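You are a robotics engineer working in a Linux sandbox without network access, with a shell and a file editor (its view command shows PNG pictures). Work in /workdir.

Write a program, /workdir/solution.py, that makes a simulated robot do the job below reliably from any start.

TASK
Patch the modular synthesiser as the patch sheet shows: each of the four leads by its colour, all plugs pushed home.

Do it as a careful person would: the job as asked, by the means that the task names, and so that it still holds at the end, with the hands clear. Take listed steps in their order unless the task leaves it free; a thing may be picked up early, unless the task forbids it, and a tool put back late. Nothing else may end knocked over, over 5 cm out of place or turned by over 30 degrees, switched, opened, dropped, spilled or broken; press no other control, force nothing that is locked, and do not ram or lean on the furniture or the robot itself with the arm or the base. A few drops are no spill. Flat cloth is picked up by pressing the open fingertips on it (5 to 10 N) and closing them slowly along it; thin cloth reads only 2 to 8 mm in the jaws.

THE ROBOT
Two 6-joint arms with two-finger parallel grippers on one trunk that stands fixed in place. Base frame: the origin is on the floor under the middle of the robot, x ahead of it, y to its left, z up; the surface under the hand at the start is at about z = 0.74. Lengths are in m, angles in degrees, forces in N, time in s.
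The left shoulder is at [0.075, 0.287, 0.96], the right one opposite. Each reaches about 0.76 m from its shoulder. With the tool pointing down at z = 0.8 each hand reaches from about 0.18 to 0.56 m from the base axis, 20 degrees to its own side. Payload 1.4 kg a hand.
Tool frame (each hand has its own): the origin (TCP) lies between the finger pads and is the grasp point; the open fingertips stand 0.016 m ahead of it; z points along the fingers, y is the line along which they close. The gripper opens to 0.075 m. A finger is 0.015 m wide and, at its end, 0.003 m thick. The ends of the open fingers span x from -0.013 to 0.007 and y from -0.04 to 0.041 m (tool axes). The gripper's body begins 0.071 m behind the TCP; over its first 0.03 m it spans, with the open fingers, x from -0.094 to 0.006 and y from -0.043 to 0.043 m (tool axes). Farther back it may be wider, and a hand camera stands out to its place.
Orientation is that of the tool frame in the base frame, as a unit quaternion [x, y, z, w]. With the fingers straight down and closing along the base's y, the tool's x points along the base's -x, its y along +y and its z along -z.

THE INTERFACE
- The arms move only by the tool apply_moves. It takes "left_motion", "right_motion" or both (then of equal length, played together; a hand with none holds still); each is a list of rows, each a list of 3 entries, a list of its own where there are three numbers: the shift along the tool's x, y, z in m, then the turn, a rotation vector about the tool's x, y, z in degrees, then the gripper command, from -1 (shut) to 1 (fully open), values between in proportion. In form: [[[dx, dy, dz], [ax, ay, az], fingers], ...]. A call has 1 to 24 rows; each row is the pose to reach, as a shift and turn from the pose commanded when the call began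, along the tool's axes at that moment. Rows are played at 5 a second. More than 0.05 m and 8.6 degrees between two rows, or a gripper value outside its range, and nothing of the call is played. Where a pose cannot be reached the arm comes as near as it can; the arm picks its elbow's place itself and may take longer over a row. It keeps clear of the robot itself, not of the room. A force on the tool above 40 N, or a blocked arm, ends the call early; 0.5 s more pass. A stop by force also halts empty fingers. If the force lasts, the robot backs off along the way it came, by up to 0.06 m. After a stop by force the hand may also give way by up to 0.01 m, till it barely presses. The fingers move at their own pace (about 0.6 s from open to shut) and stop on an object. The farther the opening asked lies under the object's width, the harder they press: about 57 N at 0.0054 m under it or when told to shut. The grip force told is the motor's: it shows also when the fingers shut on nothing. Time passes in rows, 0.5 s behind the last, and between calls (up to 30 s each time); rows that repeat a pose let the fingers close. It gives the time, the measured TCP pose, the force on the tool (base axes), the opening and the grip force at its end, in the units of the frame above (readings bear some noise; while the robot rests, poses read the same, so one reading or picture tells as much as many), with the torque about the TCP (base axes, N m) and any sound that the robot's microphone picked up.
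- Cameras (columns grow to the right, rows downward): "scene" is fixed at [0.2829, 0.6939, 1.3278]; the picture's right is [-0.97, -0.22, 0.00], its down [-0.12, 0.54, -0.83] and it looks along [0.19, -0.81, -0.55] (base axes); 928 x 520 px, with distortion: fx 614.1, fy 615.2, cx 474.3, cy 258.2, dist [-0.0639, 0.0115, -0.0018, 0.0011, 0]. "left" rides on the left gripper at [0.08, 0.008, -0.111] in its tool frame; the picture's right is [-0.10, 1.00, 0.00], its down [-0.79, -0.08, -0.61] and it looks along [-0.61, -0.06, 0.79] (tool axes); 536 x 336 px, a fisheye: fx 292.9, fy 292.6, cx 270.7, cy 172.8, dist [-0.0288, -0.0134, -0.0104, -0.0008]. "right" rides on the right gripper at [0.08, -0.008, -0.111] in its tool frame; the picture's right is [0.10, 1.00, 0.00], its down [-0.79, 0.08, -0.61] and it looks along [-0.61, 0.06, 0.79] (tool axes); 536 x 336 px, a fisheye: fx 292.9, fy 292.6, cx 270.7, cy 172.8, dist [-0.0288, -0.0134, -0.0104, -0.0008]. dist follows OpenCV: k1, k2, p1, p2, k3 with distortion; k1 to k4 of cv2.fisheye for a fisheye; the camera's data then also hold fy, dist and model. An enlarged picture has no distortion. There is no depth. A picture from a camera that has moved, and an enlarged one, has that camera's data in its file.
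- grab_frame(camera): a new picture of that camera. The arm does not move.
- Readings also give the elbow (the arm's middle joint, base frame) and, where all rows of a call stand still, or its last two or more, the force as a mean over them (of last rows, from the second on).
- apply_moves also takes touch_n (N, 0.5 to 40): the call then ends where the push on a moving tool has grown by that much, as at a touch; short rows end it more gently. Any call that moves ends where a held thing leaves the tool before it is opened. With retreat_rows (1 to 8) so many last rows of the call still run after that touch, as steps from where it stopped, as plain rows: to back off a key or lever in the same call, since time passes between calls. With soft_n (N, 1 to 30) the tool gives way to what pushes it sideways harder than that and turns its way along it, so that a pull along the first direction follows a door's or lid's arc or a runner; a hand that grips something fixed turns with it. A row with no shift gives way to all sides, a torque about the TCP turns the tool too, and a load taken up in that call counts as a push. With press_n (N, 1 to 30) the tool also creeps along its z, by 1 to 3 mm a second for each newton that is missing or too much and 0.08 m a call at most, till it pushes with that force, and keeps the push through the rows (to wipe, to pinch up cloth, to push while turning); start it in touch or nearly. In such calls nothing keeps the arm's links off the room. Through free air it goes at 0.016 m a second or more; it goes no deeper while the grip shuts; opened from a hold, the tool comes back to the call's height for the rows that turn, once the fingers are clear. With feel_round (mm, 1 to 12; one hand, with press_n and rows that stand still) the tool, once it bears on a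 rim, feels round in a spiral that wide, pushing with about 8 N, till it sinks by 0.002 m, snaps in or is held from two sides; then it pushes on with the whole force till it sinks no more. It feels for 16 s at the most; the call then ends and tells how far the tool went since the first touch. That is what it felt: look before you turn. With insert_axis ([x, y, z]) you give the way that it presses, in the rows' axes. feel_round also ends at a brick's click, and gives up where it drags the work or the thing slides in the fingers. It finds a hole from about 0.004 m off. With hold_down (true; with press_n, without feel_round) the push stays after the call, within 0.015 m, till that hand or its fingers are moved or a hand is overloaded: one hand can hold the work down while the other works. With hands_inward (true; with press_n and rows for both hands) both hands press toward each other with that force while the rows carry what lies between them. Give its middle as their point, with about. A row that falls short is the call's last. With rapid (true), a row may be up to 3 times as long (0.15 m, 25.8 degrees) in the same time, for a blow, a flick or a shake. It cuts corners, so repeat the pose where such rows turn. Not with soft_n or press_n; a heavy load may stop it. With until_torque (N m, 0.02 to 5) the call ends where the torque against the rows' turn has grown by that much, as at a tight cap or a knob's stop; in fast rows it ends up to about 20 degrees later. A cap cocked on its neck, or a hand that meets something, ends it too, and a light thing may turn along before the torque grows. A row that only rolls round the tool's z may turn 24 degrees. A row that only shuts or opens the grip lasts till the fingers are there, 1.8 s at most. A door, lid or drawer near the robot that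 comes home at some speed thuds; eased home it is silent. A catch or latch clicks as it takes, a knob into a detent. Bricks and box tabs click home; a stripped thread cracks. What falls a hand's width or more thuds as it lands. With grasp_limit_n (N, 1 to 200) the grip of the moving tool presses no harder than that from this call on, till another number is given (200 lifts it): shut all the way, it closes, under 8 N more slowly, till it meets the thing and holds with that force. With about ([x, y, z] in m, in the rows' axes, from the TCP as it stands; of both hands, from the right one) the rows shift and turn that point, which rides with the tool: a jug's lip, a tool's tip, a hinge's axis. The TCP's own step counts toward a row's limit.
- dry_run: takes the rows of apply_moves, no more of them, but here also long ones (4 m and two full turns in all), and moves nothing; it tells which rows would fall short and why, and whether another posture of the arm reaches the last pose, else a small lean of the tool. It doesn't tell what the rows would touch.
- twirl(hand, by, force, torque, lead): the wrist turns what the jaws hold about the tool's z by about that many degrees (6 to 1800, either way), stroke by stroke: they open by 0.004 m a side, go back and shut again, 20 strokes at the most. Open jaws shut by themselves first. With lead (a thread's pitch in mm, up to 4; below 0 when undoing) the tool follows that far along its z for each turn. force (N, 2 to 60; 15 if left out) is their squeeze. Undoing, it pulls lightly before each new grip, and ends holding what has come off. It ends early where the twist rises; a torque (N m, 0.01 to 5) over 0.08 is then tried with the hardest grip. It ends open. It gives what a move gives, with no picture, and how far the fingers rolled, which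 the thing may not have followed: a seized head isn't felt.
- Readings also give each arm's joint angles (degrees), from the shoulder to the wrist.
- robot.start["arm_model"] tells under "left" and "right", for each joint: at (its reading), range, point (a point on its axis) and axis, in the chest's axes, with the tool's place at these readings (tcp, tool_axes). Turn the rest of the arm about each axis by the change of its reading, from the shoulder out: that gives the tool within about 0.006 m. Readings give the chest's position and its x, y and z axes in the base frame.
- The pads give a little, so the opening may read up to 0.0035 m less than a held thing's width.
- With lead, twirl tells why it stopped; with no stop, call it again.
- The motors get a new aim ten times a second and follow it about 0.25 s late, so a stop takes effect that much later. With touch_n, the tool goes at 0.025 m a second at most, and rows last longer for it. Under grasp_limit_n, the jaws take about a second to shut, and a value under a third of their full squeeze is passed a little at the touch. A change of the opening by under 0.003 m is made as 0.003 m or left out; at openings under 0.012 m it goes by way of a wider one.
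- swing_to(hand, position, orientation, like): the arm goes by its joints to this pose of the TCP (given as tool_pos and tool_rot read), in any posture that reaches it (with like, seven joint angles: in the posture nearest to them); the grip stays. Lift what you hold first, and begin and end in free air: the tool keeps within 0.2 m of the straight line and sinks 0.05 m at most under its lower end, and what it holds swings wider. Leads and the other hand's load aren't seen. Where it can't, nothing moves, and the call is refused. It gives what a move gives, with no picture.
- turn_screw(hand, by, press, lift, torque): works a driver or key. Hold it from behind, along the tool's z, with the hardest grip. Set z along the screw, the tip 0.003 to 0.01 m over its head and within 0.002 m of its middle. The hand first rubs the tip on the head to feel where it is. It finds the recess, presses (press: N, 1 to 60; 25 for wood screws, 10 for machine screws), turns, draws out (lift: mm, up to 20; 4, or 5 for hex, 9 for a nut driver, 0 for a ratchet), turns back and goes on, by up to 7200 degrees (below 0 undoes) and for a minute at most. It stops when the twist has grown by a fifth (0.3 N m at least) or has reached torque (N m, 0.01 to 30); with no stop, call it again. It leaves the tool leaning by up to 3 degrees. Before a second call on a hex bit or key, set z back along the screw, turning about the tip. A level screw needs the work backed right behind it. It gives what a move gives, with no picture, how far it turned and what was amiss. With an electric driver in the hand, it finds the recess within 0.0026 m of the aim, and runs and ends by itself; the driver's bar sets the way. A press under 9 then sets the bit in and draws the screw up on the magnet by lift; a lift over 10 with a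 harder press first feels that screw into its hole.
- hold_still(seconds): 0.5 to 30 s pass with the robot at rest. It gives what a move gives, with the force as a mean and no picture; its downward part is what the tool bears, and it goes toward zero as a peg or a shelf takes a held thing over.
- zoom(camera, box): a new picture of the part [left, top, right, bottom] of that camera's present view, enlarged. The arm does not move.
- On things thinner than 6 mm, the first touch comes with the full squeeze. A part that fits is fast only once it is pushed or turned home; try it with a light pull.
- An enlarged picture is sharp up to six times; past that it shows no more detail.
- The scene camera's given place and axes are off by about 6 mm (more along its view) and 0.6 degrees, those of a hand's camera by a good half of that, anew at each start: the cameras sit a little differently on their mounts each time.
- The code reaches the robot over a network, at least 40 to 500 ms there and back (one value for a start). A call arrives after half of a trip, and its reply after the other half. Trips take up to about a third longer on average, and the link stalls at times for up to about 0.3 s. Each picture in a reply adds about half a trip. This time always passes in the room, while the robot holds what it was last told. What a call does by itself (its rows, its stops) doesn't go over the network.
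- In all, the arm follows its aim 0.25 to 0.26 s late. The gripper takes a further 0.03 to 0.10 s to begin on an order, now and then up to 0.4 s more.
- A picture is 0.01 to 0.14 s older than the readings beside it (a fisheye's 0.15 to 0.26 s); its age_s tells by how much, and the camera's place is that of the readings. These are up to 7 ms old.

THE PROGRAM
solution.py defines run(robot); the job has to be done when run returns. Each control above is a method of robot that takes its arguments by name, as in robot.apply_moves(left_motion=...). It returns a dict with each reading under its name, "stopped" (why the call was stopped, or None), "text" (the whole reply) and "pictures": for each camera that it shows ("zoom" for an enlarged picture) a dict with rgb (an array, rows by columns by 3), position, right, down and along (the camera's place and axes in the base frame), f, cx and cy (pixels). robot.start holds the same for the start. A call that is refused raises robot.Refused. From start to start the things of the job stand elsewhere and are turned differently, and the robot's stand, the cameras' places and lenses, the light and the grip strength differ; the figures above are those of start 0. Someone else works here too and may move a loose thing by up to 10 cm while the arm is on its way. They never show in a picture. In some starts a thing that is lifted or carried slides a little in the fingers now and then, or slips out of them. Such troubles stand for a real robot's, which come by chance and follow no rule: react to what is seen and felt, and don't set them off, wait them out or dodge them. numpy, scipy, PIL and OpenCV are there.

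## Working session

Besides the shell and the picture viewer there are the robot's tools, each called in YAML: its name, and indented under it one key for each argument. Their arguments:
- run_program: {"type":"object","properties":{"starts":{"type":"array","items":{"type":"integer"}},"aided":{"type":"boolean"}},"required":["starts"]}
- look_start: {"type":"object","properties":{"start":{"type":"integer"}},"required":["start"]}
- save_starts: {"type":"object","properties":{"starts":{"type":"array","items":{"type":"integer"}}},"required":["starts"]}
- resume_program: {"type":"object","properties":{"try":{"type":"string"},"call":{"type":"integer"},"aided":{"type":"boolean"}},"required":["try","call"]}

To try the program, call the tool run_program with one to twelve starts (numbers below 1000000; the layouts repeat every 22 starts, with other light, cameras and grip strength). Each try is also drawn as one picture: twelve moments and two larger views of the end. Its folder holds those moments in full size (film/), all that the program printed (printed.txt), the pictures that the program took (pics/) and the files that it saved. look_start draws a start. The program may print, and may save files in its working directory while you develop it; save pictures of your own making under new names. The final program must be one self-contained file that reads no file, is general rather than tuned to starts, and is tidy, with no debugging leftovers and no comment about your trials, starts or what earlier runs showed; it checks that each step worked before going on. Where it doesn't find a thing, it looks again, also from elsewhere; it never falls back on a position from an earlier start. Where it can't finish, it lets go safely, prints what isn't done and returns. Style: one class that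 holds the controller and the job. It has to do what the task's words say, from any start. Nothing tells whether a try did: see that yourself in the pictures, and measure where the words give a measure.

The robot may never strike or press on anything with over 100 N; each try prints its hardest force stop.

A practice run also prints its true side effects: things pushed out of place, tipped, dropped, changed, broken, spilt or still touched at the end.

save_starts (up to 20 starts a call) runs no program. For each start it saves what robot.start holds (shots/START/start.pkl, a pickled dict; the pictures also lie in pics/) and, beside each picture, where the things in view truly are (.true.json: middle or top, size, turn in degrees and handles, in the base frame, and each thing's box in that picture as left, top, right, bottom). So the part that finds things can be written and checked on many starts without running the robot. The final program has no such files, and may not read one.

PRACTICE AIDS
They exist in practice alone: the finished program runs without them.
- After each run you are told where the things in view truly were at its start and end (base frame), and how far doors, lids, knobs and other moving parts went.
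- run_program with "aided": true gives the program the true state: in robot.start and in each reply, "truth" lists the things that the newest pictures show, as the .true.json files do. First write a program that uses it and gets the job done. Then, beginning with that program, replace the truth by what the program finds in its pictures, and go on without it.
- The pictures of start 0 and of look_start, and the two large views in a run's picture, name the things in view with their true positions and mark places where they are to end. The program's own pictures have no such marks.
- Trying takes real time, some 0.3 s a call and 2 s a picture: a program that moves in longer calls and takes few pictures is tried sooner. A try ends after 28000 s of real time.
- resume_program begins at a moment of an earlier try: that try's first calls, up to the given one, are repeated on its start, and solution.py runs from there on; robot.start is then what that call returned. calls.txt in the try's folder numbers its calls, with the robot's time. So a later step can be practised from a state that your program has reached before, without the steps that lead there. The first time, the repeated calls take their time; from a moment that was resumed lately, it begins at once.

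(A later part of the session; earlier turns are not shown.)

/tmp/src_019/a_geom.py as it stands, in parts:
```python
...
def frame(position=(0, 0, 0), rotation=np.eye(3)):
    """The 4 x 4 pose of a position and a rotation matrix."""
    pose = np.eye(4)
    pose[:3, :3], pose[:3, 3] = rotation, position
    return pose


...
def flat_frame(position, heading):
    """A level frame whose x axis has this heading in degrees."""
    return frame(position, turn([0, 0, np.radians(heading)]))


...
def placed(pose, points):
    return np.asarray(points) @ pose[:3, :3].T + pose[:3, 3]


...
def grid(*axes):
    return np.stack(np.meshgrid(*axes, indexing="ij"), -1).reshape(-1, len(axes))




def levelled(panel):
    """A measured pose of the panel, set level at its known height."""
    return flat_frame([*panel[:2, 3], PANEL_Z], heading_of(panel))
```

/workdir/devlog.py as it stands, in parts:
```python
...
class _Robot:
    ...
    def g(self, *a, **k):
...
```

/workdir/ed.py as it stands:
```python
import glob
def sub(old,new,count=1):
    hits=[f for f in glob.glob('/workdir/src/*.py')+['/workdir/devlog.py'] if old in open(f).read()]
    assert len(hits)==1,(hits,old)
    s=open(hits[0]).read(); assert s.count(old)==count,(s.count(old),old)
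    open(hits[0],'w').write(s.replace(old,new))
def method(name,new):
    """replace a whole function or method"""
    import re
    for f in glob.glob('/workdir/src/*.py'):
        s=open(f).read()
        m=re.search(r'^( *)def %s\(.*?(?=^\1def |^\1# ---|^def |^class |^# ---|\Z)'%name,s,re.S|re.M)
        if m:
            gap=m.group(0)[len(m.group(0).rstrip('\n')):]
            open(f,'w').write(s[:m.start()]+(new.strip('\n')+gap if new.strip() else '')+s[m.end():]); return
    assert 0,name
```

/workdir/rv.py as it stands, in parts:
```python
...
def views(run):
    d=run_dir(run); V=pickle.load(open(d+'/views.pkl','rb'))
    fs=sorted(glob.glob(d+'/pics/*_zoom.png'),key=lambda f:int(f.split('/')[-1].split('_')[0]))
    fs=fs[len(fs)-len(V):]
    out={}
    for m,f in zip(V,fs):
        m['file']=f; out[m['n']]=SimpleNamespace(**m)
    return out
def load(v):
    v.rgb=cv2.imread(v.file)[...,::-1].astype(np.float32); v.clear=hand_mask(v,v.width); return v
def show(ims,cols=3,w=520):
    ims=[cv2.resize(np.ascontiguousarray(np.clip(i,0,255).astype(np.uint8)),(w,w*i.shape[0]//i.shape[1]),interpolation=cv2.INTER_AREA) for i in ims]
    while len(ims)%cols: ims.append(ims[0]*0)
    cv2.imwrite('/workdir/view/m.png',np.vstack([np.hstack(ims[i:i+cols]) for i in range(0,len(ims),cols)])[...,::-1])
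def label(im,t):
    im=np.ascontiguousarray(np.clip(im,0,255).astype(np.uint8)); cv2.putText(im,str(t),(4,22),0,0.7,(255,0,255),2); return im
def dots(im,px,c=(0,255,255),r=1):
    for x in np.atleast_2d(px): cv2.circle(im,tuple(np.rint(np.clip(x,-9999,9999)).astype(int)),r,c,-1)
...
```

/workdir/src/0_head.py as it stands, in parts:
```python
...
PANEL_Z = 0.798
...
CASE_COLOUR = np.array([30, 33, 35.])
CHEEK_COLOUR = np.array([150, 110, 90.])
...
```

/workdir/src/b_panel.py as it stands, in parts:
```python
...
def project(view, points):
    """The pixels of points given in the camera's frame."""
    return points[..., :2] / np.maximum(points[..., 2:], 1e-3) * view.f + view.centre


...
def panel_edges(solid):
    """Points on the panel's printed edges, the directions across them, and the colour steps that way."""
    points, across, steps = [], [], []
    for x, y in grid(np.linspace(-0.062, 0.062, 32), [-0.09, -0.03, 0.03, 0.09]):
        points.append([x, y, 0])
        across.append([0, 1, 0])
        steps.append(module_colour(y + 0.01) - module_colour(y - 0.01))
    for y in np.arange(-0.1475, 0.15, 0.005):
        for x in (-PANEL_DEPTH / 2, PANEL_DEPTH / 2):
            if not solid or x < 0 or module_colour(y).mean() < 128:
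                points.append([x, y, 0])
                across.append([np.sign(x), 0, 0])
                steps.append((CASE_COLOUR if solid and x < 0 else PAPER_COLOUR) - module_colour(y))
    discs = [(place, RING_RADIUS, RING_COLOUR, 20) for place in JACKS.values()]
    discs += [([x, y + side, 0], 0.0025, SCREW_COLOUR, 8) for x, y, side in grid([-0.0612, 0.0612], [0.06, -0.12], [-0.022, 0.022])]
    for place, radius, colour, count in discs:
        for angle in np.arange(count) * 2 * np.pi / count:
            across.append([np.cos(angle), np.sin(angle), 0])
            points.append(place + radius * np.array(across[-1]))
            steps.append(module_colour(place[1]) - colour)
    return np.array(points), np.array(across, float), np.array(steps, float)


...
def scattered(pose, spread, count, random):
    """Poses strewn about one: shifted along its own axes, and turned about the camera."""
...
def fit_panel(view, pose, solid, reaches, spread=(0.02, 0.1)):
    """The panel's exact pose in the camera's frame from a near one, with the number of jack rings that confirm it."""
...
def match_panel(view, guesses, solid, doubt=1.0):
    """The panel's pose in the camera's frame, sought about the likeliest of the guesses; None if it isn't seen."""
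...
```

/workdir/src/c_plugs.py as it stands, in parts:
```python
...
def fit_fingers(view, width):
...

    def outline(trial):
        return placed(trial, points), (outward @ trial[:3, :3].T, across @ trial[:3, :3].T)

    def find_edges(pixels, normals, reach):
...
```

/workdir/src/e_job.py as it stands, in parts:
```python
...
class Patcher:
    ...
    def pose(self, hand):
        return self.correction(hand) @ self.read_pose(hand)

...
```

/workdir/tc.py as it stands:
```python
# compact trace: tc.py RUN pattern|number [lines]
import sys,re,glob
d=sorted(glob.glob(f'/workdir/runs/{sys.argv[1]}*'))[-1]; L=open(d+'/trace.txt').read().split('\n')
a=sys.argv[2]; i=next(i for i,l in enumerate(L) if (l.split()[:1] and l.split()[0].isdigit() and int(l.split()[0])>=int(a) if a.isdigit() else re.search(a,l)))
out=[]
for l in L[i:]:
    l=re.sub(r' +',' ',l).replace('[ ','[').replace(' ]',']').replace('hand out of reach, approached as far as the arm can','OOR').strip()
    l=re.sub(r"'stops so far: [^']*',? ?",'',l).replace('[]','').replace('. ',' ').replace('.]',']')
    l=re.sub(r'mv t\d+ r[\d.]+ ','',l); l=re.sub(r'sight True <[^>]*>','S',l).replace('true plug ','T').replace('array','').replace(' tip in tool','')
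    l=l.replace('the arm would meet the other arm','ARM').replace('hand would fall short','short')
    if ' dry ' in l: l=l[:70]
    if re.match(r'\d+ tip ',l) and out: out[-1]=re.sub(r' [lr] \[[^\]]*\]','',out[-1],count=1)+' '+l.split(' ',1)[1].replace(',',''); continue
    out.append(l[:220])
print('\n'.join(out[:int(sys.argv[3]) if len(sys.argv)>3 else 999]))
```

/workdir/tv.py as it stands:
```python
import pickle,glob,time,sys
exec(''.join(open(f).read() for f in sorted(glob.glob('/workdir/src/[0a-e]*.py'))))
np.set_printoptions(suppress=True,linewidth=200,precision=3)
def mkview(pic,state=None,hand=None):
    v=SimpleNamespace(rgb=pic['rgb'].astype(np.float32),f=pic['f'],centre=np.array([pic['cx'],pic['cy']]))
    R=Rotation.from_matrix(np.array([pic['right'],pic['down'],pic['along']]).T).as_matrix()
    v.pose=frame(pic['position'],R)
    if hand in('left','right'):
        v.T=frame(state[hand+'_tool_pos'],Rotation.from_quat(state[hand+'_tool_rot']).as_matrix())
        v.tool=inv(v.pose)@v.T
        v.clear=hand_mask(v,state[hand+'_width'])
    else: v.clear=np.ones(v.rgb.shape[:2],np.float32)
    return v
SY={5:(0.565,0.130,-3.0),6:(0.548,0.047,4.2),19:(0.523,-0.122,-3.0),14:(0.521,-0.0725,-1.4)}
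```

```bash
cd /workdir && cat > t34.py <<'E'
exec(open('rv.py').read().split("if __name__")[0])
ims=[]
for a in sys.argv[3:]:
    run,ns=a.split(':'); V=views(run)
    for n in map(int,ns.split(',')):
        v=load(V[n]); nxt=V[min(k for k in V if k>n)]
        im=label(v.rgb,f'{run[-3:]} {n}'); P=panel_edges(True)[0]
        dots(im,project(v,placed(inv(v.pose)@v.panel,P)),(255,255,0),1); dots(im,project(v,placed(inv(v.pose)@nxt.panel,P)),(255,0,255),1); ims.append(im)
show(ims,int(sys.argv[1]),int(sys.argv[2]))
E
python t34.py 3 420 024_start107:133,136,161 024_start112:120,123 024_start108:131
```

```text
(no output)
```

View /workdir/view/m.png

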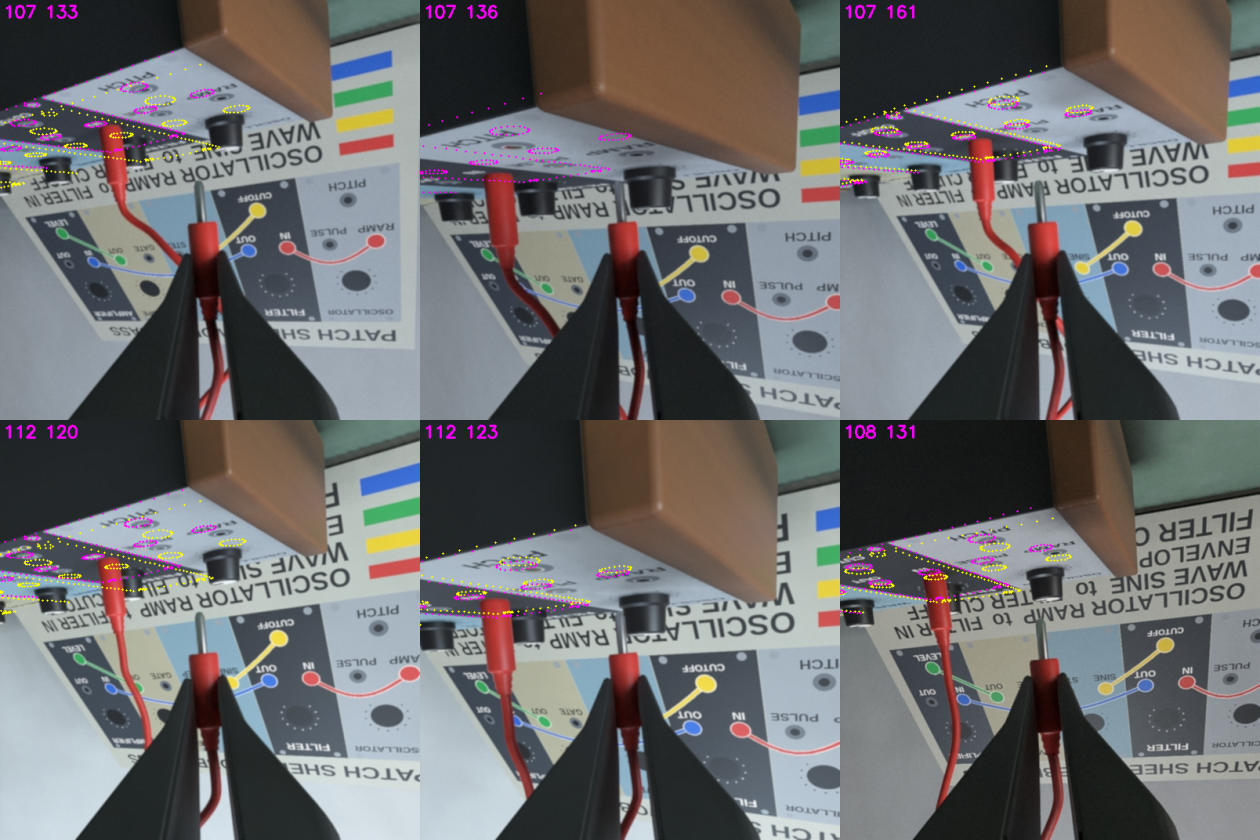

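```bash
cd /workdir && cat > /tmp/p.py <<'E'
from ed import *
sub('''    discs = [(place''','''    for side, z in grid([-1, 1], np.linspace(-0.004, -0.034, 16)) if solid else ():
        points.append([-0.0685, side * 0.15, z])
        across.append([0, side, 0])
        steps.append(0.6 * CHEEK_COLOUR - CASE_COLOUR)
    discs = [(place''')
sub('''    def outline(trial):
        return placed(trial, points), (across @ trial[:3, :3].T, trial[:3, 2])
''','''    faces = np.where(points[:, 2:] < 0, [1, 0, 0], [0, 0, 1])

    def outline(trial):
        return placed(trial, points), (across @ trial[:3, :3].T, faces @ trial[:3, :3].T)
''')
E
PYTHONPATH=. python /tmp/p.py; cat > bench3.py <<'E'
exec(open('rv.py').read().split("if __name__")[0])
import re
def pcases(pre):
    out=[]
    for d in sorted(glob.glob('runs/'+pre+'*')):
        run=d.split('/')[1]; V=views(run); L=open(d+'/trace.txt').read().split('\n'); new=False; good=None
        for l in L:
            w=l.split()
            if '> seat' in l: new=True; c=w[4]
            if new and len(w)>2 and w[1]=='sight' and int(w[0]) in V: new=False; out.append((run,V[int(w[0])],c))
    return out
def err(v,c,P):
    S=[t for t in v.truth if t['name']=='modular synthesiser']
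    if not S: return None
    TP=flat_frame([*S[0]['centre'][:2],PANEL_Z],S[0]['yaw']+90)
    cen=placed(v.pose@v.tool@v.held,[0.010,0,0]); t=min([t for t in v.truth if t['name']==c+' patch plug'],key=lambda t:norm(t['centre']-cen))
    return (placed(inv(P)@v.tool@v.held,[0.010,0,0])-placed(inv(TP),t['centre']))*1e3
def old(v,g):
    p,r,c=fit_panel(v,g,True,(12,8,5,3,2))
    return p if r>=3 else match_panel(v,scattered(g,[0.004,0.02,0.03],1500,np.random.default_rng(0)),True)
def new(v,g):
    fits=[fit_panel(v,g@frame(s),True,(12,8,5,3,2),(0.01,0.02)) for s in grid([0],[0,-0.005,0.005],[0,-0.004,0.004,-0.008,0.008])]
    p,r,c=max(fits,key=lambda f:f[2]); v.rc=(r,c); return p
if __name__=='__main__':
    E=[]
    for run,v,c in pcases('024'):
        load(v); g=inv(v.pose)@levelled(v.panel)
        if err(v,c,g) is None: continue
        o=old(v,g); n=new(v,g); e=[err(v,c,p) if p is not None else np.full(3,99.) for p in (g,o,n)]; E.append(e)
        if max(norm(e[1]),norm(e[2]))>3.5 or v.rc[1]<150: print(run[-3:],v.n,v.hand[0],c[0],*[x.round(0) for x in e],v.rc)
        del v.rgb
    E=np.array(E); print(len(E),np.median(E,0).round(1),np.median(np.abs(E),0).round(1),np.abs(E).max(0).round(0))
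E
time python bench3.py
```

```text
101 244 l b [-20.  26.   1.] [99. 99. 99.] [-17.  28.  -8.] (1, 44)
102 666 l g [-3. -1.  3.] [-5.  1.  1.] [-5.  1.  1.] (4, 157)
107 133 l r [-1. -5. -3.] [99. 99. 99.] [0. 0. 0.] (6, 202)
46 [[ 0.2 -0.6  1.4]
 [-0.1  0.4  0.2]
 [-0.1  0.4  0.2]] [[1.1 1.9 1.5]
 [0.7 0.5 0.3]
 [0.7 0.5 0.3]] [[20. 26.  5.]
 [99. 99. 99.]
 [17. 28.  8.]]
real	0m33.324s
user	0m32.860s
sys	0m0.391s
```

```bash
cd /workdir && sed -i 's/(12,8,5,3,2),(0.01,0.02))/(12,8,5,3,2))/' bench3.py && python bench3.py | head -5; python tc.py 024_start106 39 22 | cut -c1-260 | grep -v dry;  python tc.py 024_start117 76 16 | cut -c1-260 | grep -v dry
```

```text
101 244 l b [-20.  26.   1.] [99. 99. 99.] [-17.  24.   3.] (1, 54)
102 666 l g [-3. -1.  3.] [-5.  1.  1.] [-5.  1.  1.] (5, 159)
107 133 l r [-1. -5. -3.] [99. 99. 99.] [-0.  0.  0.] (6, 204)
46 [[ 0.2 -0.6  1.4]
 [-0.1  0.4  0.2]
39 3 r [401.1 77.5 757.5] [36 35.5 -1.9] F[-0.7 -0.5 -0.6] w22.0 g0
39 > shut_on right red <[399.5 79 748.7] h33>
40 4 r [401.7 77.3 757.3] [35.8 35.6 -1.5] F[0.8 0.1 0.7] w9.1 g52
41 inspect False [22.7 0 -2.7] axis -36.5 0.0
41 < shut_on True
41 < pick True
41 > pull_up right 0.1135
42 2 l [303.7 359.5 970.9] [2.5 -5.2 -1.6] F[-1.1 0.1 -0.2] w75.0 g0
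43 3 r [398.5 73.4 785.9] [36.1 34.6 -2.1] F[1.8 0.4 -2.9] w9.1 g52
44 2 r [400.9 75.7 795.3] [36.1 34.8 -1.8] F[0.7 0.7 -3.2] w9.1 g52
45 24 r [423.8 88.8 904.3] [14.8 23.7 -2.8] F[5.8 6.9 -7.9] w8.6 g52
46 24 r [414.5 28.6 1036.1] [19 39.7 -4.1] F[-0.4 3.1 -11.1] w8.6 g52
47 7 r [434 2.3 1129.2] [15.2 54.9 -2.9] F[1.4 2.5 3.7] w8.6 g53
48 5 r [436.6 -7.6 1149.6] [15 58.2 -3.5] F[1.1 0.5 0.1] w8.6 g52
48 > lay_out right
49 24 r [368.7 46.6 969] [12.6 20.2 -0.6] F[-4.1 -4 -1.6] w8.6 g52
50 21 r [314.8 -106.4 788] [-7.9 3 1.9] F[0.3 -1.7 4.4] w8.6 g52
51 3 r [311.9 -107.8 783.8] [-8 2.8 1.6] F[4.4 -0.9 9.1] w8.6 g53
51 ! lay_out RuntimeError('the right hand did not get where it was sent')
51 ! untangle RuntimeError('the right hand did not get where it was sent')
51 ! take_lead RuntimeError('the right hand did not get where it was sent')
51 > lay_down
76 6 l [325.5 113.7 1004] [1.4 -1.3 -1.8] F[-3.2 2 -1.9] w74.9 g0
77 < survey [[<[300.6 -59.6 745.1] h-68>],[_]]
77 > pick left red <[300.6 -59.6 745.1] h-68> carrying_grasp
82 16 l [304.4 -82 826.7] [-66.6 41.4 -3.6] F[-3.2 7.6 9.4] w59.8 g0
83 3 l [304.2 -87.1 823.3] [-66.4 42.2 -4.7] F[-4.4 11.2 16.9] w60.1 g1
83 ! pick RuntimeError('the left hand did not get where it was sent')
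83 ! take_plug RuntimeError('the left hand did not get where it was sent')
83 ! take_lead RuntimeError('the left hand did not get where it was sent')
83 > lay_down
84 10 l [324.7 -94.9 893.9] [-64.5 44.9 -2.5] F[-2.2 13 16.4] w59.5 g0 r [323.8 -130.9 837.7] [0.8 -23.1 2.1] F[0.7 -13.8 -17.4] w9.1 g51
85 5 l [320 -95.6 903.8] [-64.6 46.5 -3.3] F[-0.9 14.5 20.3] w59.8 g0 r [318.6 -131.3 854.8] [-1.5 -23.2 1.5] F[5.6 -14.1 -20.5] w9.1 g51 ['right OOR: row 3 (row 3: joint 4 at its end (1 is at the shoulder); short by 0.0
85 ! lay_down RuntimeError('the left hand did not get where it was sent')
85 ! patch_lead RuntimeError('the left hand did not get where it was sent')
```

```bash
cd /workdir && python tc.py 024_start111 76 44 | cut -c1-230 | grep -v "dry\|shut_on\|< pick";  python tc.py 024_start112 680 18 | cut -c1-230 | grep -v dry
```

```text
76 4 r [278 -65.4 761.5] [-21.7 -31 -3.5] F[1.1 0.1 3.2] w8.2 g35
77 inspect True [18.2 -0 24.4] axis 30.1 0.3
77 < regrip True
77 > carry_low right <[280 -110 770] h170>
78 6 r [278.6 -107.4 775.2] [-16.6 -30.9 -3.1] F[-0.1 -0.4 1.4] w8.2 g34
78 > take_plug left red
78 > survey red
79 5 l [324.6 121.3 1001.3] [-0 -1.4 -0.5] F[1.6 -1.2 1.7] w75.1 g0
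80 < survey [[<[314 3.8 745.1] h-118>],[_]]
80 > pick left red <[314 3.8 745.1] h-118> carrying_grasp
84 22 l [307.8 -1.4 799.7] [-118 12.5 -1.1] F[0.5 -1.8 0.1] w59.8 g0
85 plug_near <[315.4 1.8 748.1] h-121> err [3.4 0.2 2] 179 tilt 5.3 true 7
89 5 l [307.6 -6.7 774.2] [-119.9 12.4 -1.3] F[0.4 1.2 0.7] w34.0 g0
90 plug_near <[315.7 1.4 748.4] h-121> err [3.6 -0.1 2.3] 179 tilt 5.3 true 7
94 2 l [307.5 -6.5 771.6] [-120.8 12.4 -1.4] F[0.6 0 0.6] w22.1 g0
95 4 l [306.5 -6.5 757.8] [-120.4 12.1 -1.3] F[-0.1 0.3 1.4] w22.1 g0
96 4 l [306.3 -6.3 757.8] [-120.4 12.3 -1.5] F[0.7 -1.2 1.5] w8.8 g57
97 inspect True [26 0.1 7.8] axis -6.5 -0.4
97 > resting_pose left left arr
97 < resting_pose <[282 83.3 757.8] h-165>
97 > set_down left <[282 83.3 757.8] h-165>
99 24 l [281.5 53.2 780.5] [13.8 -3.9 -6.8] F[-0.9 -5.8 0.4] w8.8 g58 r [292.7 -45.1 772.8] [-15.1 -28.9 3.3] F[1.2 5.4 -0.2] w8.2 g35
100 3 l [281.7 56.1 778.5] [14.9 -3.8 -6] F[-3.2 -9.9 2.8] w8.8 g56 r [293.2 -47.4 771] [-15.6 -29.2 1.6] F[1.2 10.3 -1.5] w8.2 g34
100 ! set_down RuntimeError('the left hand did not get where it was sent')
100 ! take_plug RuntimeError('the left hand did not get where it was sent')
100 ! take_lead RuntimeError('the left hand did not get where it was sent')
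100 > lay_down
101 9 l [279 53.5 871.2] [16 -4.4 -1.7] F[-1.1 -5.8 1.2] w8.8 g57 r [290 -45.4 873.8] [-17.3 -32.1 -3.2] F[1.5 6.8 -1.8] w8.2 g34
102 3 l [284.1 54.3 883.6] [14.4 -2.4 -5.5] F[0.7 -9.2 2.1] w8.8 g57 r [296.1 -46.7 883.7] [-15.3 -28.5 1.1] F[1.2 7.9 -2.5] w8.2 g34
103 10 l [314.9 54 779.3] [7.8 7.6 -13.3] F[-6.3 -17.8 1.7] w8.8 g56 r [318.6 -65.3 767.4] [-14.3 -23.2 8.1] F[5.4 18.8 -1.4] w8.2 g34
104 4 l [309.8 56 769.2] [14.1 4.6 -11.5] F[-8.1 -26.8 2.5] w8.8 g57 r [310.5 -68.6 758.8] [-16.3 -25.3 6.6] F[8.9 27.4 1.5] w8.5 g36
104 ! lay_down RuntimeError('the left hand did not get where it was sent')
104 ! patch_lead RuntimeError('the left hand did not get where it was sent')
104
680 3 r [281.1 -101.9 762.7] [-16.7 -32.1 1.2] F[0.7 0.5 3.8] w13.1 g0
680 > shut_on right green <[261.5 -99.2 746.8] h-15>
681 4 r [280.8 -101.5 762.7] [-16.9 -32.4 1.3] F[-0.4 -0.7 3.1] w9.1 g58
682 inspect True [24.2 0.1 28.2] axis 30.5 -0.3
682 < shut_on True
682 < regrip True
682 > carry_low right <[280 -110 770] h170>
683 5 r [281.9 -107.5 776.3] [-11.2 -31.7 1.5] F[0.2 0 0.1] w9.1 g58
683 > take_plug left green
683 > survey green
684 5 l [328.8 122.8 1001.7] [-0.6 -2.6 -1.3] F[-3.3 2.4 -0.4] w75.0 g0
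685 < survey [[<[296.4 -53.2 745.1] h-61>],[_]]
685 > pick left green <[296.4 -53.2 745.1] h-61> carrying_grasp
689 14 l [313.2 -63.3 823.4] [-60.3 27.7 -0.7] F[0.7 7.5 8.4] w59.7 g0
690 2 l [312.9 -69.8 819.4] [-60.2 28.8 -1.3] F[0.8 11.5 15.9] w59.5 g0
690 ! pick RuntimeError('the left hand did not get where it was sent')
```

```bash
cd /workdir && ls && wc -l src/*.py devlog.py && cat build.sh && cat src/0_head.py src/a_geom.py
```

```text
__pycache__
bench.py
bench2.py
bench3.py
build.sh
cal.pkl
dev.py
devlog.py
e1.py
e2.py
e3.py
ed.py
kin.py
lay.py
mont.py
ms.py
pics
rect.py
runs
rv.py
shots
sm.py
solution.py
src
start0
t1.py
t10.py
t11.py
t12.py
t13.py
t14.py
t15.py
t16.py
t17.py
t18.py
t19.py
t2.py
t20.py
t21.py
t22.py
t23.py
t24.py
t25.py
t26.py
t27.py
t28.py
t29.py
t3.py
t30.py
t31.py
t32.py
t33.py
t34.py
t4.py
t5.py
t6.py
t7.py
t8.py
t8b.py
t9.py
tc.py
tr.sh
tt.sh
tv.py
view
x1.py
x2.py
x3.py
   59 src/0_head.py
   60 src/a_geom.py
  222 src/b_panel.py
  232 src/c_plugs.py
  123 src/d_arms.py
  716 src/e_job.py
   96 devlog.py
 1508 total
#!/bin/bash
# ./build.sh [final | experiment.py]
cd /workdir; cat src/[0a-z]_*.py > solution.py
[ "$1" = final ] || cat devlog.py $1 >> solution.py
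python -m py_compile solution.py && wc -l solution.py
from itertools import islice, product
from types import SimpleNamespace

import cv2
import numpy as np
from numpy.linalg import inv, norm
from scipy import ndimage
from scipy.optimize import least_squares
from scipy.spatial.transform import Rotation

TABLE_Z = 0.74
PANEL_Z = 0.798
PANEL_DEPTH = 0.13
MODULE_WIDTH = 0.06
KNOB_X = 0.0225
RING_RADIUS = 0.00525
JACKS = {name: np.array([x, y, 0.0]) for name, x, y in [
    ("OSCILLATOR RAMP", -0.012, 0.135), ("OSCILLATOR PULSE", -0.012, 0.105), ("OSCILLATOR PITCH", -0.045, 0.12),
    ("FILTER IN", -0.012, 0.075), ("FILTER OUT", -0.012, 0.045), ("FILTER CUTOFF", -0.045, 0.06),
    ("WAVE SINE", -0.012, 0.015), ("WAVE STEP", -0.012, -0.015),
    ("ENVELOPE GATE", -0.012, -0.045), ("ENVELOPE OUT", -0.012, -0.075),
    ("AMPLIFIER IN", -0.012, -0.105), ("AMPLIFIER OUT", -0.012, -0.135), ("AMPLIFIER LEVEL", -0.045, -0.12)]}
MODULE_COLOURS = np.array([[180, 191, 203], [70, 73, 82], [143, 184, 206], [197, 197, 168], [74, 85, 100]], float)
RING_COLOUR = np.array([122, 134, 146.])
SCREW_COLOUR = np.array([178, 187, 198.])
CASE_COLOUR = np.array([30, 33, 35.])
CHEEK_COLOUR = np.array([150, 110, 90.])
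PAPER_COLOUR = np.array([210, 213, 205.])



COLOURS = ("red", "blue", "yellow", "green")
PIN_LENGTH = 0.014
BARREL_LENGTH = 0.026
BARREL_RADIUS = 0.0051
# A plug's outline. Sides: distance from the barrel's face, radius, taper. Rims: distance, radius, offset, facing.
PLUG_SIDES = np.array([[along, BARREL_RADIUS, 0] for along in np.linspace(0.002, 0.0245, 16)]
                      + [[0.0006, 0.00485, -0.4], [0.0275, 0.0034, 0], [0.0287, 0.0034, 0], [0.031, 0.003, 0]])
PLUG_RIMS = np.array([[0, 0.00455, side, -1] for side in np.linspace(0.0021, 0.0039, 6)]
                     + [[0.026, 0.0047, side, 1] for side in (0.0038, 0.004, 0.0042)])

MAP_CORNER, MAP_CELL, MAP_SHAPE = np.array([0.15, -0.5, TABLE_Z + 0.002]), 0.004, (110, 250)

SIDES = {"left": 1, "right": -1}
OTHER = {"left": "right", "right": "left"}
STIFFNESS = np.array([80, 80, 80, 10, 10, 10.])
GREATEST_LAG = 0.195
GREATEST_TWIST = 0.39
FULL_WIDTH = 0.075
PICK_WIDTH = 0.022
CAGE_WIDTH = 0.0135
FINGERTIP = 0.016
GRIP_PLACE = 0.011
PICK_PITCH = -30
BENCH_EDGE, BENCH_TOP = 0.17, 0.87
WIDE_BOX = [100, 0, 436, 336]
FINGER_BOX = [165, 60, 375, 270]
PANEL_BOX = [150, 0, 390, 240]
PLUG_BOX = [210, 90, 330, 210]
# ---------------------------------------------------------------- geometry

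def frame(position=(0, 0, 0), rotation=np.eye(3)):
    """The 4 x 4 pose of a position and a rotation matrix."""
    pose = np.eye(4)
    pose[:3, :3], pose[:3, 3] = rotation, position
    return pose


def turn(vector):
    """The rotation matrix of a rotation vector in radians."""
    return cv2.Rodrigues(np.array(vector, float))[0]


def turn_vector(rotation):
    return Rotation.from_matrix(rotation).as_rotvec()


def flat_frame(position, heading):
    """A level frame whose x axis has this heading in degrees."""
    return frame(position, turn([0, 0, np.radians(heading)]))


def heading_of(pose):
    return np.degrees(np.arctan2(pose[1, 0], pose[0, 0]))


def shifted(pose, shift):
    return frame(pose[:3, 3] + shift, pose[:3, :3])


def nudged(pose, step, centre):
    """The pose shifted by step[:3] and turned by step[3:] about a centre, in its parent's axes."""
    rotation = turn(step[3:])
    return frame(centre + rotation @ (pose[:3, 3] - centre) + step[:3], rotation @ pose[:3, :3])


def offset(pose, other, centre):
    """The step that nudges the other pose onto this one."""
    change = pose @ inv(other)
    return np.r_[placed(change, centre) - centre, turn_vector(change[:3, :3])]


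def placed(pose, points):
    return np.asarray(points) @ pose[:3, :3].T + pose[:3, 3]


def unit(vectors):
    return vectors / (norm(vectors, axis=-1, keepdims=True) + 1e-12)


def grid(*axes):
    return np.stack(np.meshgrid(*axes, indexing="ij"), -1).reshape(-1, len(axes))




def levelled(panel):
    """A measured pose of the panel, set level at its known height."""
    return flat_frame([*panel[:2, 3], PANEL_Z], heading_of(panel))
```

```bash
cd /workdir && cat src/b_panel.py
```

```text
# ---------------------------------------------------------------- pictures

def camera_pose(picture):
    axes = np.transpose([picture["right"], picture["down"], picture["along"]])
    return frame(picture["position"], Rotation.from_matrix(axes).as_matrix())


def project(view, points):
    """The pixels of points given in the camera's frame."""
    return points[..., :2] / np.maximum(points[..., 2:], 1e-3) * view.f + view.centre


def sample(image, pixels):
    """The image at an array of pixels, and which of them lie inside it."""
    flat = pixels.reshape(-1, 2).T[::-1]
    layers = [ndimage.map_coordinates(layer, flat, order=1, cval=np.nan) for layer in np.atleast_3d(image).transpose(2, 0, 1)]
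    values = np.stack(layers, -1).reshape(*pixels.shape[:-1], len(layers))
    return np.nan_to_num(values), ~np.isnan(values[..., 0])


def opponents(rgb, colour_gain):
    """Brightness and two colour differences of an array of colours."""
    red, green, blue = np.moveaxis(np.asarray(rgb, np.float32), -1, 0)
    return np.stack([(red + green + blue) / 3, colour_gain * (red - blue), colour_gain * (green - (red + blue) / 2)], -1)


def fit_outline(view, pose, outline, find_edges, reaches, spread):
    """Move a pose in the camera's frame till its outline lies on the picture's edges.

    outline(pose) gives points and outward directions in the camera's frame, find_edges gives each point's
    distance to its edge in pixels (nan where there is none), and spread is how far the first pose may be off
    along and about its own axes. Returns the pose and which points found their edge.
    """
    first = pose
    axes = np.kron(np.eye(2), first[:3, :3])
    prior = np.diag(1 / np.asarray(spread)) @ axes.T
    for reach in reaches:
        points, outward = outline(pose)
        pixels = project(view, points)
        along = project(view, points + 1e-5 * np.cross(outward[0], outward[1])) - pixels
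        normals = unit(along[:, ::-1] * [1, -1])
        normals *= np.sign(np.sum(normals * (project(view, points + 1e-5 * outward[0]) - pixels), 1, keepdims=True))
        gaps = find_edges(pixels, normals, reach)
        seen = ~np.isnan(gaps)
        if seen.sum() < 12:
            return pose, np.zeros(len(gaps), bool)
        targets = (pixels + normals * np.nan_to_num(gaps)[:, None])[seen]

        def misses(trial):
            return np.sum((project(view, outline(trial)[0][seen]) - targets) * normals[seen], 1)

        for scale in np.geomspace(reach / 2, max(reach / 8, reaches[-1] / 4), 4):
            centre = first[:3, 3]
            miss = misses(pose)
            slopes = np.stack([misses(nudged(pose, step, centre)) - miss for step in 1e-6 * np.eye(6)], 1) / 1e-6
            weights = 1 / (1 + (miss / scale) ** 2) / (3 * scale)
            rows = np.vstack([slopes * weights[:, None], prior])
            wanted = -np.r_[miss * weights, prior @ offset(pose, first, centre)]
            pose = nudged(pose, np.linalg.lstsq(rows, wanted, rcond=None)[0], centre)
    seen[seen] = np.abs(misses(pose)) < reaches[-1] / 2
    return pose, seen


def step_edges(view, pixels, normals, reach, steps, least):
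    """How far along each normal the picture shows the expected colour step; nan where it shows none."""
    half = int(np.ceil(reach))
    span = np.arange(-half - 2, half + 3.0)
    side = normals[:, ::-1] * [1, -1]
    lines = pixels[:, None] + span[:, None] * normals[:, None]
    profile, inside = sample(view.rgb, np.stack([lines + k * side[:, None] for k in (-1, 0, 1)]))
    profile = opponents(profile.mean(0), 2)
    change = profile[:, 2:] - profile[:, :-2]
    expected = opponents(steps, 2)
    size = norm(expected, axis=1)
    response = np.sum(change * unit(expected)[:, None], 2)
    likeness = response / (norm(change, axis=2) + 1e-6)
    rating = np.minimum(response / size[:, None], 0.8) * (likeness > 0.8) * (1 - 0.4 * (span[1:-1] / (half + 1)) ** 2)
    peaks = (response[:, 1:-1] >= response[:, :-2]) & (response[:, 1:-1] >= response[:, 2:])
    best = np.argmax(rating[:, 1:-1] * peaks, 1) + 1
    each = np.arange(len(best))
    before, at, after = (response[each, best + k] for k in (-1, 0, 1))
    gaps = span[best + 1] + 0.5 * (after - before) / np.maximum(2 * at - before - after, 1e-6)
    clear = sample(view.clear, pixels)[0][:, 0] > 0.5
    good = inside.all((0, 2)) & clear & peaks[each, best - 1] & (rating[each, best] > least)
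    return np.where(good, gaps, np.nan)


# ---------------------------------------------------------------- the panel, and its drawing on the patch sheet

def module_colour(y):
    return MODULE_COLOURS[np.clip(((0.15 - np.asarray(y)) / MODULE_WIDTH).astype(int), 0, 4)]


def panel_edges(solid):
    """Points on the panel's printed edges, the directions across them, and the colour steps that way."""
    points, across, steps = [], [], []
    for x, y in grid(np.linspace(-0.062, 0.062, 32), [-0.09, -0.03, 0.03, 0.09]):
        points.append([x, y, 0])
        across.append([0, 1, 0])
        steps.append(module_colour(y + 0.01) - module_colour(y - 0.01))
    for y in np.arange(-0.1475, 0.15, 0.005):
        for x in (-PANEL_DEPTH / 2, PANEL_DEPTH / 2):
            if not solid or x < 0 or module_colour(y).mean() < 128:
                points.append([x, y, 0])
                across.append([np.sign(x), 0, 0])
                steps.append((CASE_COLOUR if solid and x < 0 else PAPER_COLOUR) - module_colour(y))
    for side, z in grid([-1, 1], np.linspace(-0.004, -0.034, 16)) if solid else ():
        points.append([-0.0685, side * 0.15, z])
        across.append([0, side, 0])
        steps.append(0.6 * CHEEK_COLOUR - CASE_COLOUR)
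    discs = [(place, RING_RADIUS, RING_COLOUR, 20) for place in JACKS.values()]
    discs += [([x, y + side, 0], 0.0025, SCREW_COLOUR, 8) for x, y, side in grid([-0.0612, 0.0612], [0.06, -0.12], [-0.022, 0.022])]
    for place, radius, colour, count in discs:
        for angle in np.arange(count) * 2 * np.pi / count:
            across.append([np.cos(angle), np.sin(angle), 0])
            points.append(place + radius * np.array(across[-1]))
            steps.append(module_colour(place[1]) - colour)
    return np.array(points), np.array(across, float), np.array(steps, float)


def panel_patches(solid):
    """Points on and around the panel with their colours, for a rough match."""
    ys = (0.06 * np.arange(-2, 3)[:, None] + [-0.023, -0.008, 0.008, 0.023]).ravel()
    top = grid([-0.057, -0.035, -0.003, 0.005, 0.04], ys, [0])
    parts = [(top, module_colour(top[:, 1]))]
    knobs = grid([KNOB_X - 0.004, KNOB_X + 0.004], (0.06 * np.arange(-2, 3)[:, None] + [-0.004, 0.004]).ravel(), [0])
    if solid:
        parts += [(grid([-0.065], ys, [-0.008, -0.04]), CASE_COLOUR),
                  (grid(np.linspace(-0.06, 0.06, 6), [-0.157, 0.157], [0.002]), CHEEK_COLOUR)]
    else:
        parts += [(knobs, CASE_COLOUR), (grid([-0.069, 0.069], ys, [0]), PAPER_COLOUR)]
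    return np.vstack([p for p, _ in parts]), np.vstack([np.broadcast_to(c, p.shape) for p, c in parts])


def likeness_to_panel(view, poses, solid):
    """How well the picture's colours match the panel at each of many poses in the camera's frame."""
    points, colours = panel_patches(solid)
    model = opponents(colours, 2.5)
    image = opponents(cv2.GaussianBlur(view.rgb, (0, 0), 2), 2.5)
    scores = []
    for chunk in np.array_split(poses, len(poses) // 1000 + 1):
        pixels = project(view, points @ chunk[:, :3, :3].transpose(0, 2, 1) + chunk[:, None, :3, 3])
        kept = np.clip(pixels, 0, np.array(image.shape[1::-1]) - 1)
        column, row = np.moveaxis(np.rint(kept).astype(int), -1, 0)
        weight = ((kept == pixels).all(-1) * view.clear[row, column])[..., None]
        count = weight.sum(1, keepdims=True) + 1e-6
        found, wanted = ((values - (values * weight).sum(1, keepdims=True) / count) * weight for values in (image[row, column], model))
        match = (found * wanted).sum((1, 2)) / np.sqrt(((found ** 2).sum((1, 2)) + 1e3) * ((wanted ** 2).sum((1, 2)) + 1e3))
        scores.append(match * np.minimum(count[:, 0, 0] / len(points), 0.7) ** 0.25)
    return np.concatenate(scores)


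def scattered(pose, spread, count, random):
    """Poses strewn about one: shifted along its own axes, and turned about the camera."""
    poses = np.tile(pose, (count, 1, 1))
    steps = random.normal(size=(count, 9)) * np.repeat(spread, 3)
    steps[0] = 0
    own, seen = (Rotation.from_rotvec(steps[:, k:k + 3]).as_matrix() for k in (3, 6))
    poses[:, :3, :3] = seen @ pose[:3, :3] @ own
    poses[:, :3, 3] = (seen @ (pose[:3, 3] + steps[:, :3])[..., None])[..., 0]
    return poses


def fit_panel(view, pose, solid, reaches, spread=(0.02, 0.1)):
    """The panel's exact pose in the camera's frame from a near one, with the number of jack rings that confirm it."""
    points, across, steps = panel_edges(solid)

    faces = np.where(points[:, 2:] < 0, [1, 0, 0], [0, 0, 1])

    def outline(trial):
        return placed(trial, points), (across @ trial[:3, :3].T, faces @ trial[:3, :3].T)

    def find_edges(pixels, normals, reach):
        ring = np.arange(len(points)) >= len(points) - 20 * len(JACKS) - 64
        gaps = step_edges(view, pixels, normals, reach, steps, 0.15)
        return np.where(ring & (reach > 8), np.nan, gaps)

    pose, seen = fit_outline(view, pose, outline, find_edges, reaches, np.repeat(spread, 3))
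    rings = seen[-20 * len(JACKS) - 64:-64].reshape(-1, 20).sum(1)
    return pose, int((rings >= 10).sum()), int(seen.sum())


def match_panel(view, guesses, solid, doubt=1.0):
    """The panel's pose in the camera's frame, sought about the likeliest of the guesses; None if it isn't seen."""
    random = np.random.default_rng(0)
    scores = likeness_to_panel(view, guesses, solid)
    best, best_count = None, 0
    for _ in range(4):
        pose = guesses[np.argmax(scores)]
        scores = np.where(norm(guesses[:, :3, 3] - pose[:3, 3], axis=1) < 0.03, -1, scores)
        for scale in doubt * np.array([1, 1, 0.6, 0.4, 0.25, 0.15]):
            poses = scattered(pose, scale * np.array([0.005, 0.025, 0.03]), 600, random)
            pose = poses[np.argmax(likeness_to_panel(view, poses, solid))]
        pose, rings, count = fit_panel(view, pose, solid, (16, 12, 8, 5, 3, 2))
        if (rings >= 2 and count >= 80 or count >= 250) and count > best_count:
            best, best_count = pose, count
        if rings >= 5 or count >= 300:
            break
    return best


def read_sheet(view, drawing):
    """The two jacks that the sheet's drawing marks with each colour; None unless all of them show."""
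    places = np.array(list(JACKS.values()))
    dots = places[:, None] + grid(*[[-0.003, 0, 0.003]] * 2, [0])
    colours = sample(view.rgb, project(view, placed(drawing, dots)))[0]
    patch = {colour: [name for name, share in zip(JACKS, (tint_of(colours, colour) > 0.4).mean(1)) if share > 0.7]
             for colour in COLOURS}
    return patch if all(len(names) == 2 for names in patch.values()) else None


def hand_mask(view, width):
    """1 where a hand camera's picture is not covered by its own gripper."""
    clear = np.ones(view.rgb.shape[:2], np.float32)
    finger = np.array([[0.008, -0.002, 0.018], [-0.014, -0.002, 0.018], [0.008, 0.005, 0.018], [0.008, -0.002, -0.07],
                       [0.008, 0.034, -0.06], [-0.094, -0.002, -0.07], [-0.094, 0.02, -0.07]]) + [0, width / 2, 0]
    for part in (finger, finger * [1, -1, 1], grid([0.012, -0.094], [-0.06, 0.06], [-0.068, -0.12])):
        pixels = project(view, placed(view.tool, part))
        cv2.fillConvexPoly(clear, cv2.convexHull(np.clip(pixels, -9999, 9999).astype(np.int32)), 0)
    return clear
```

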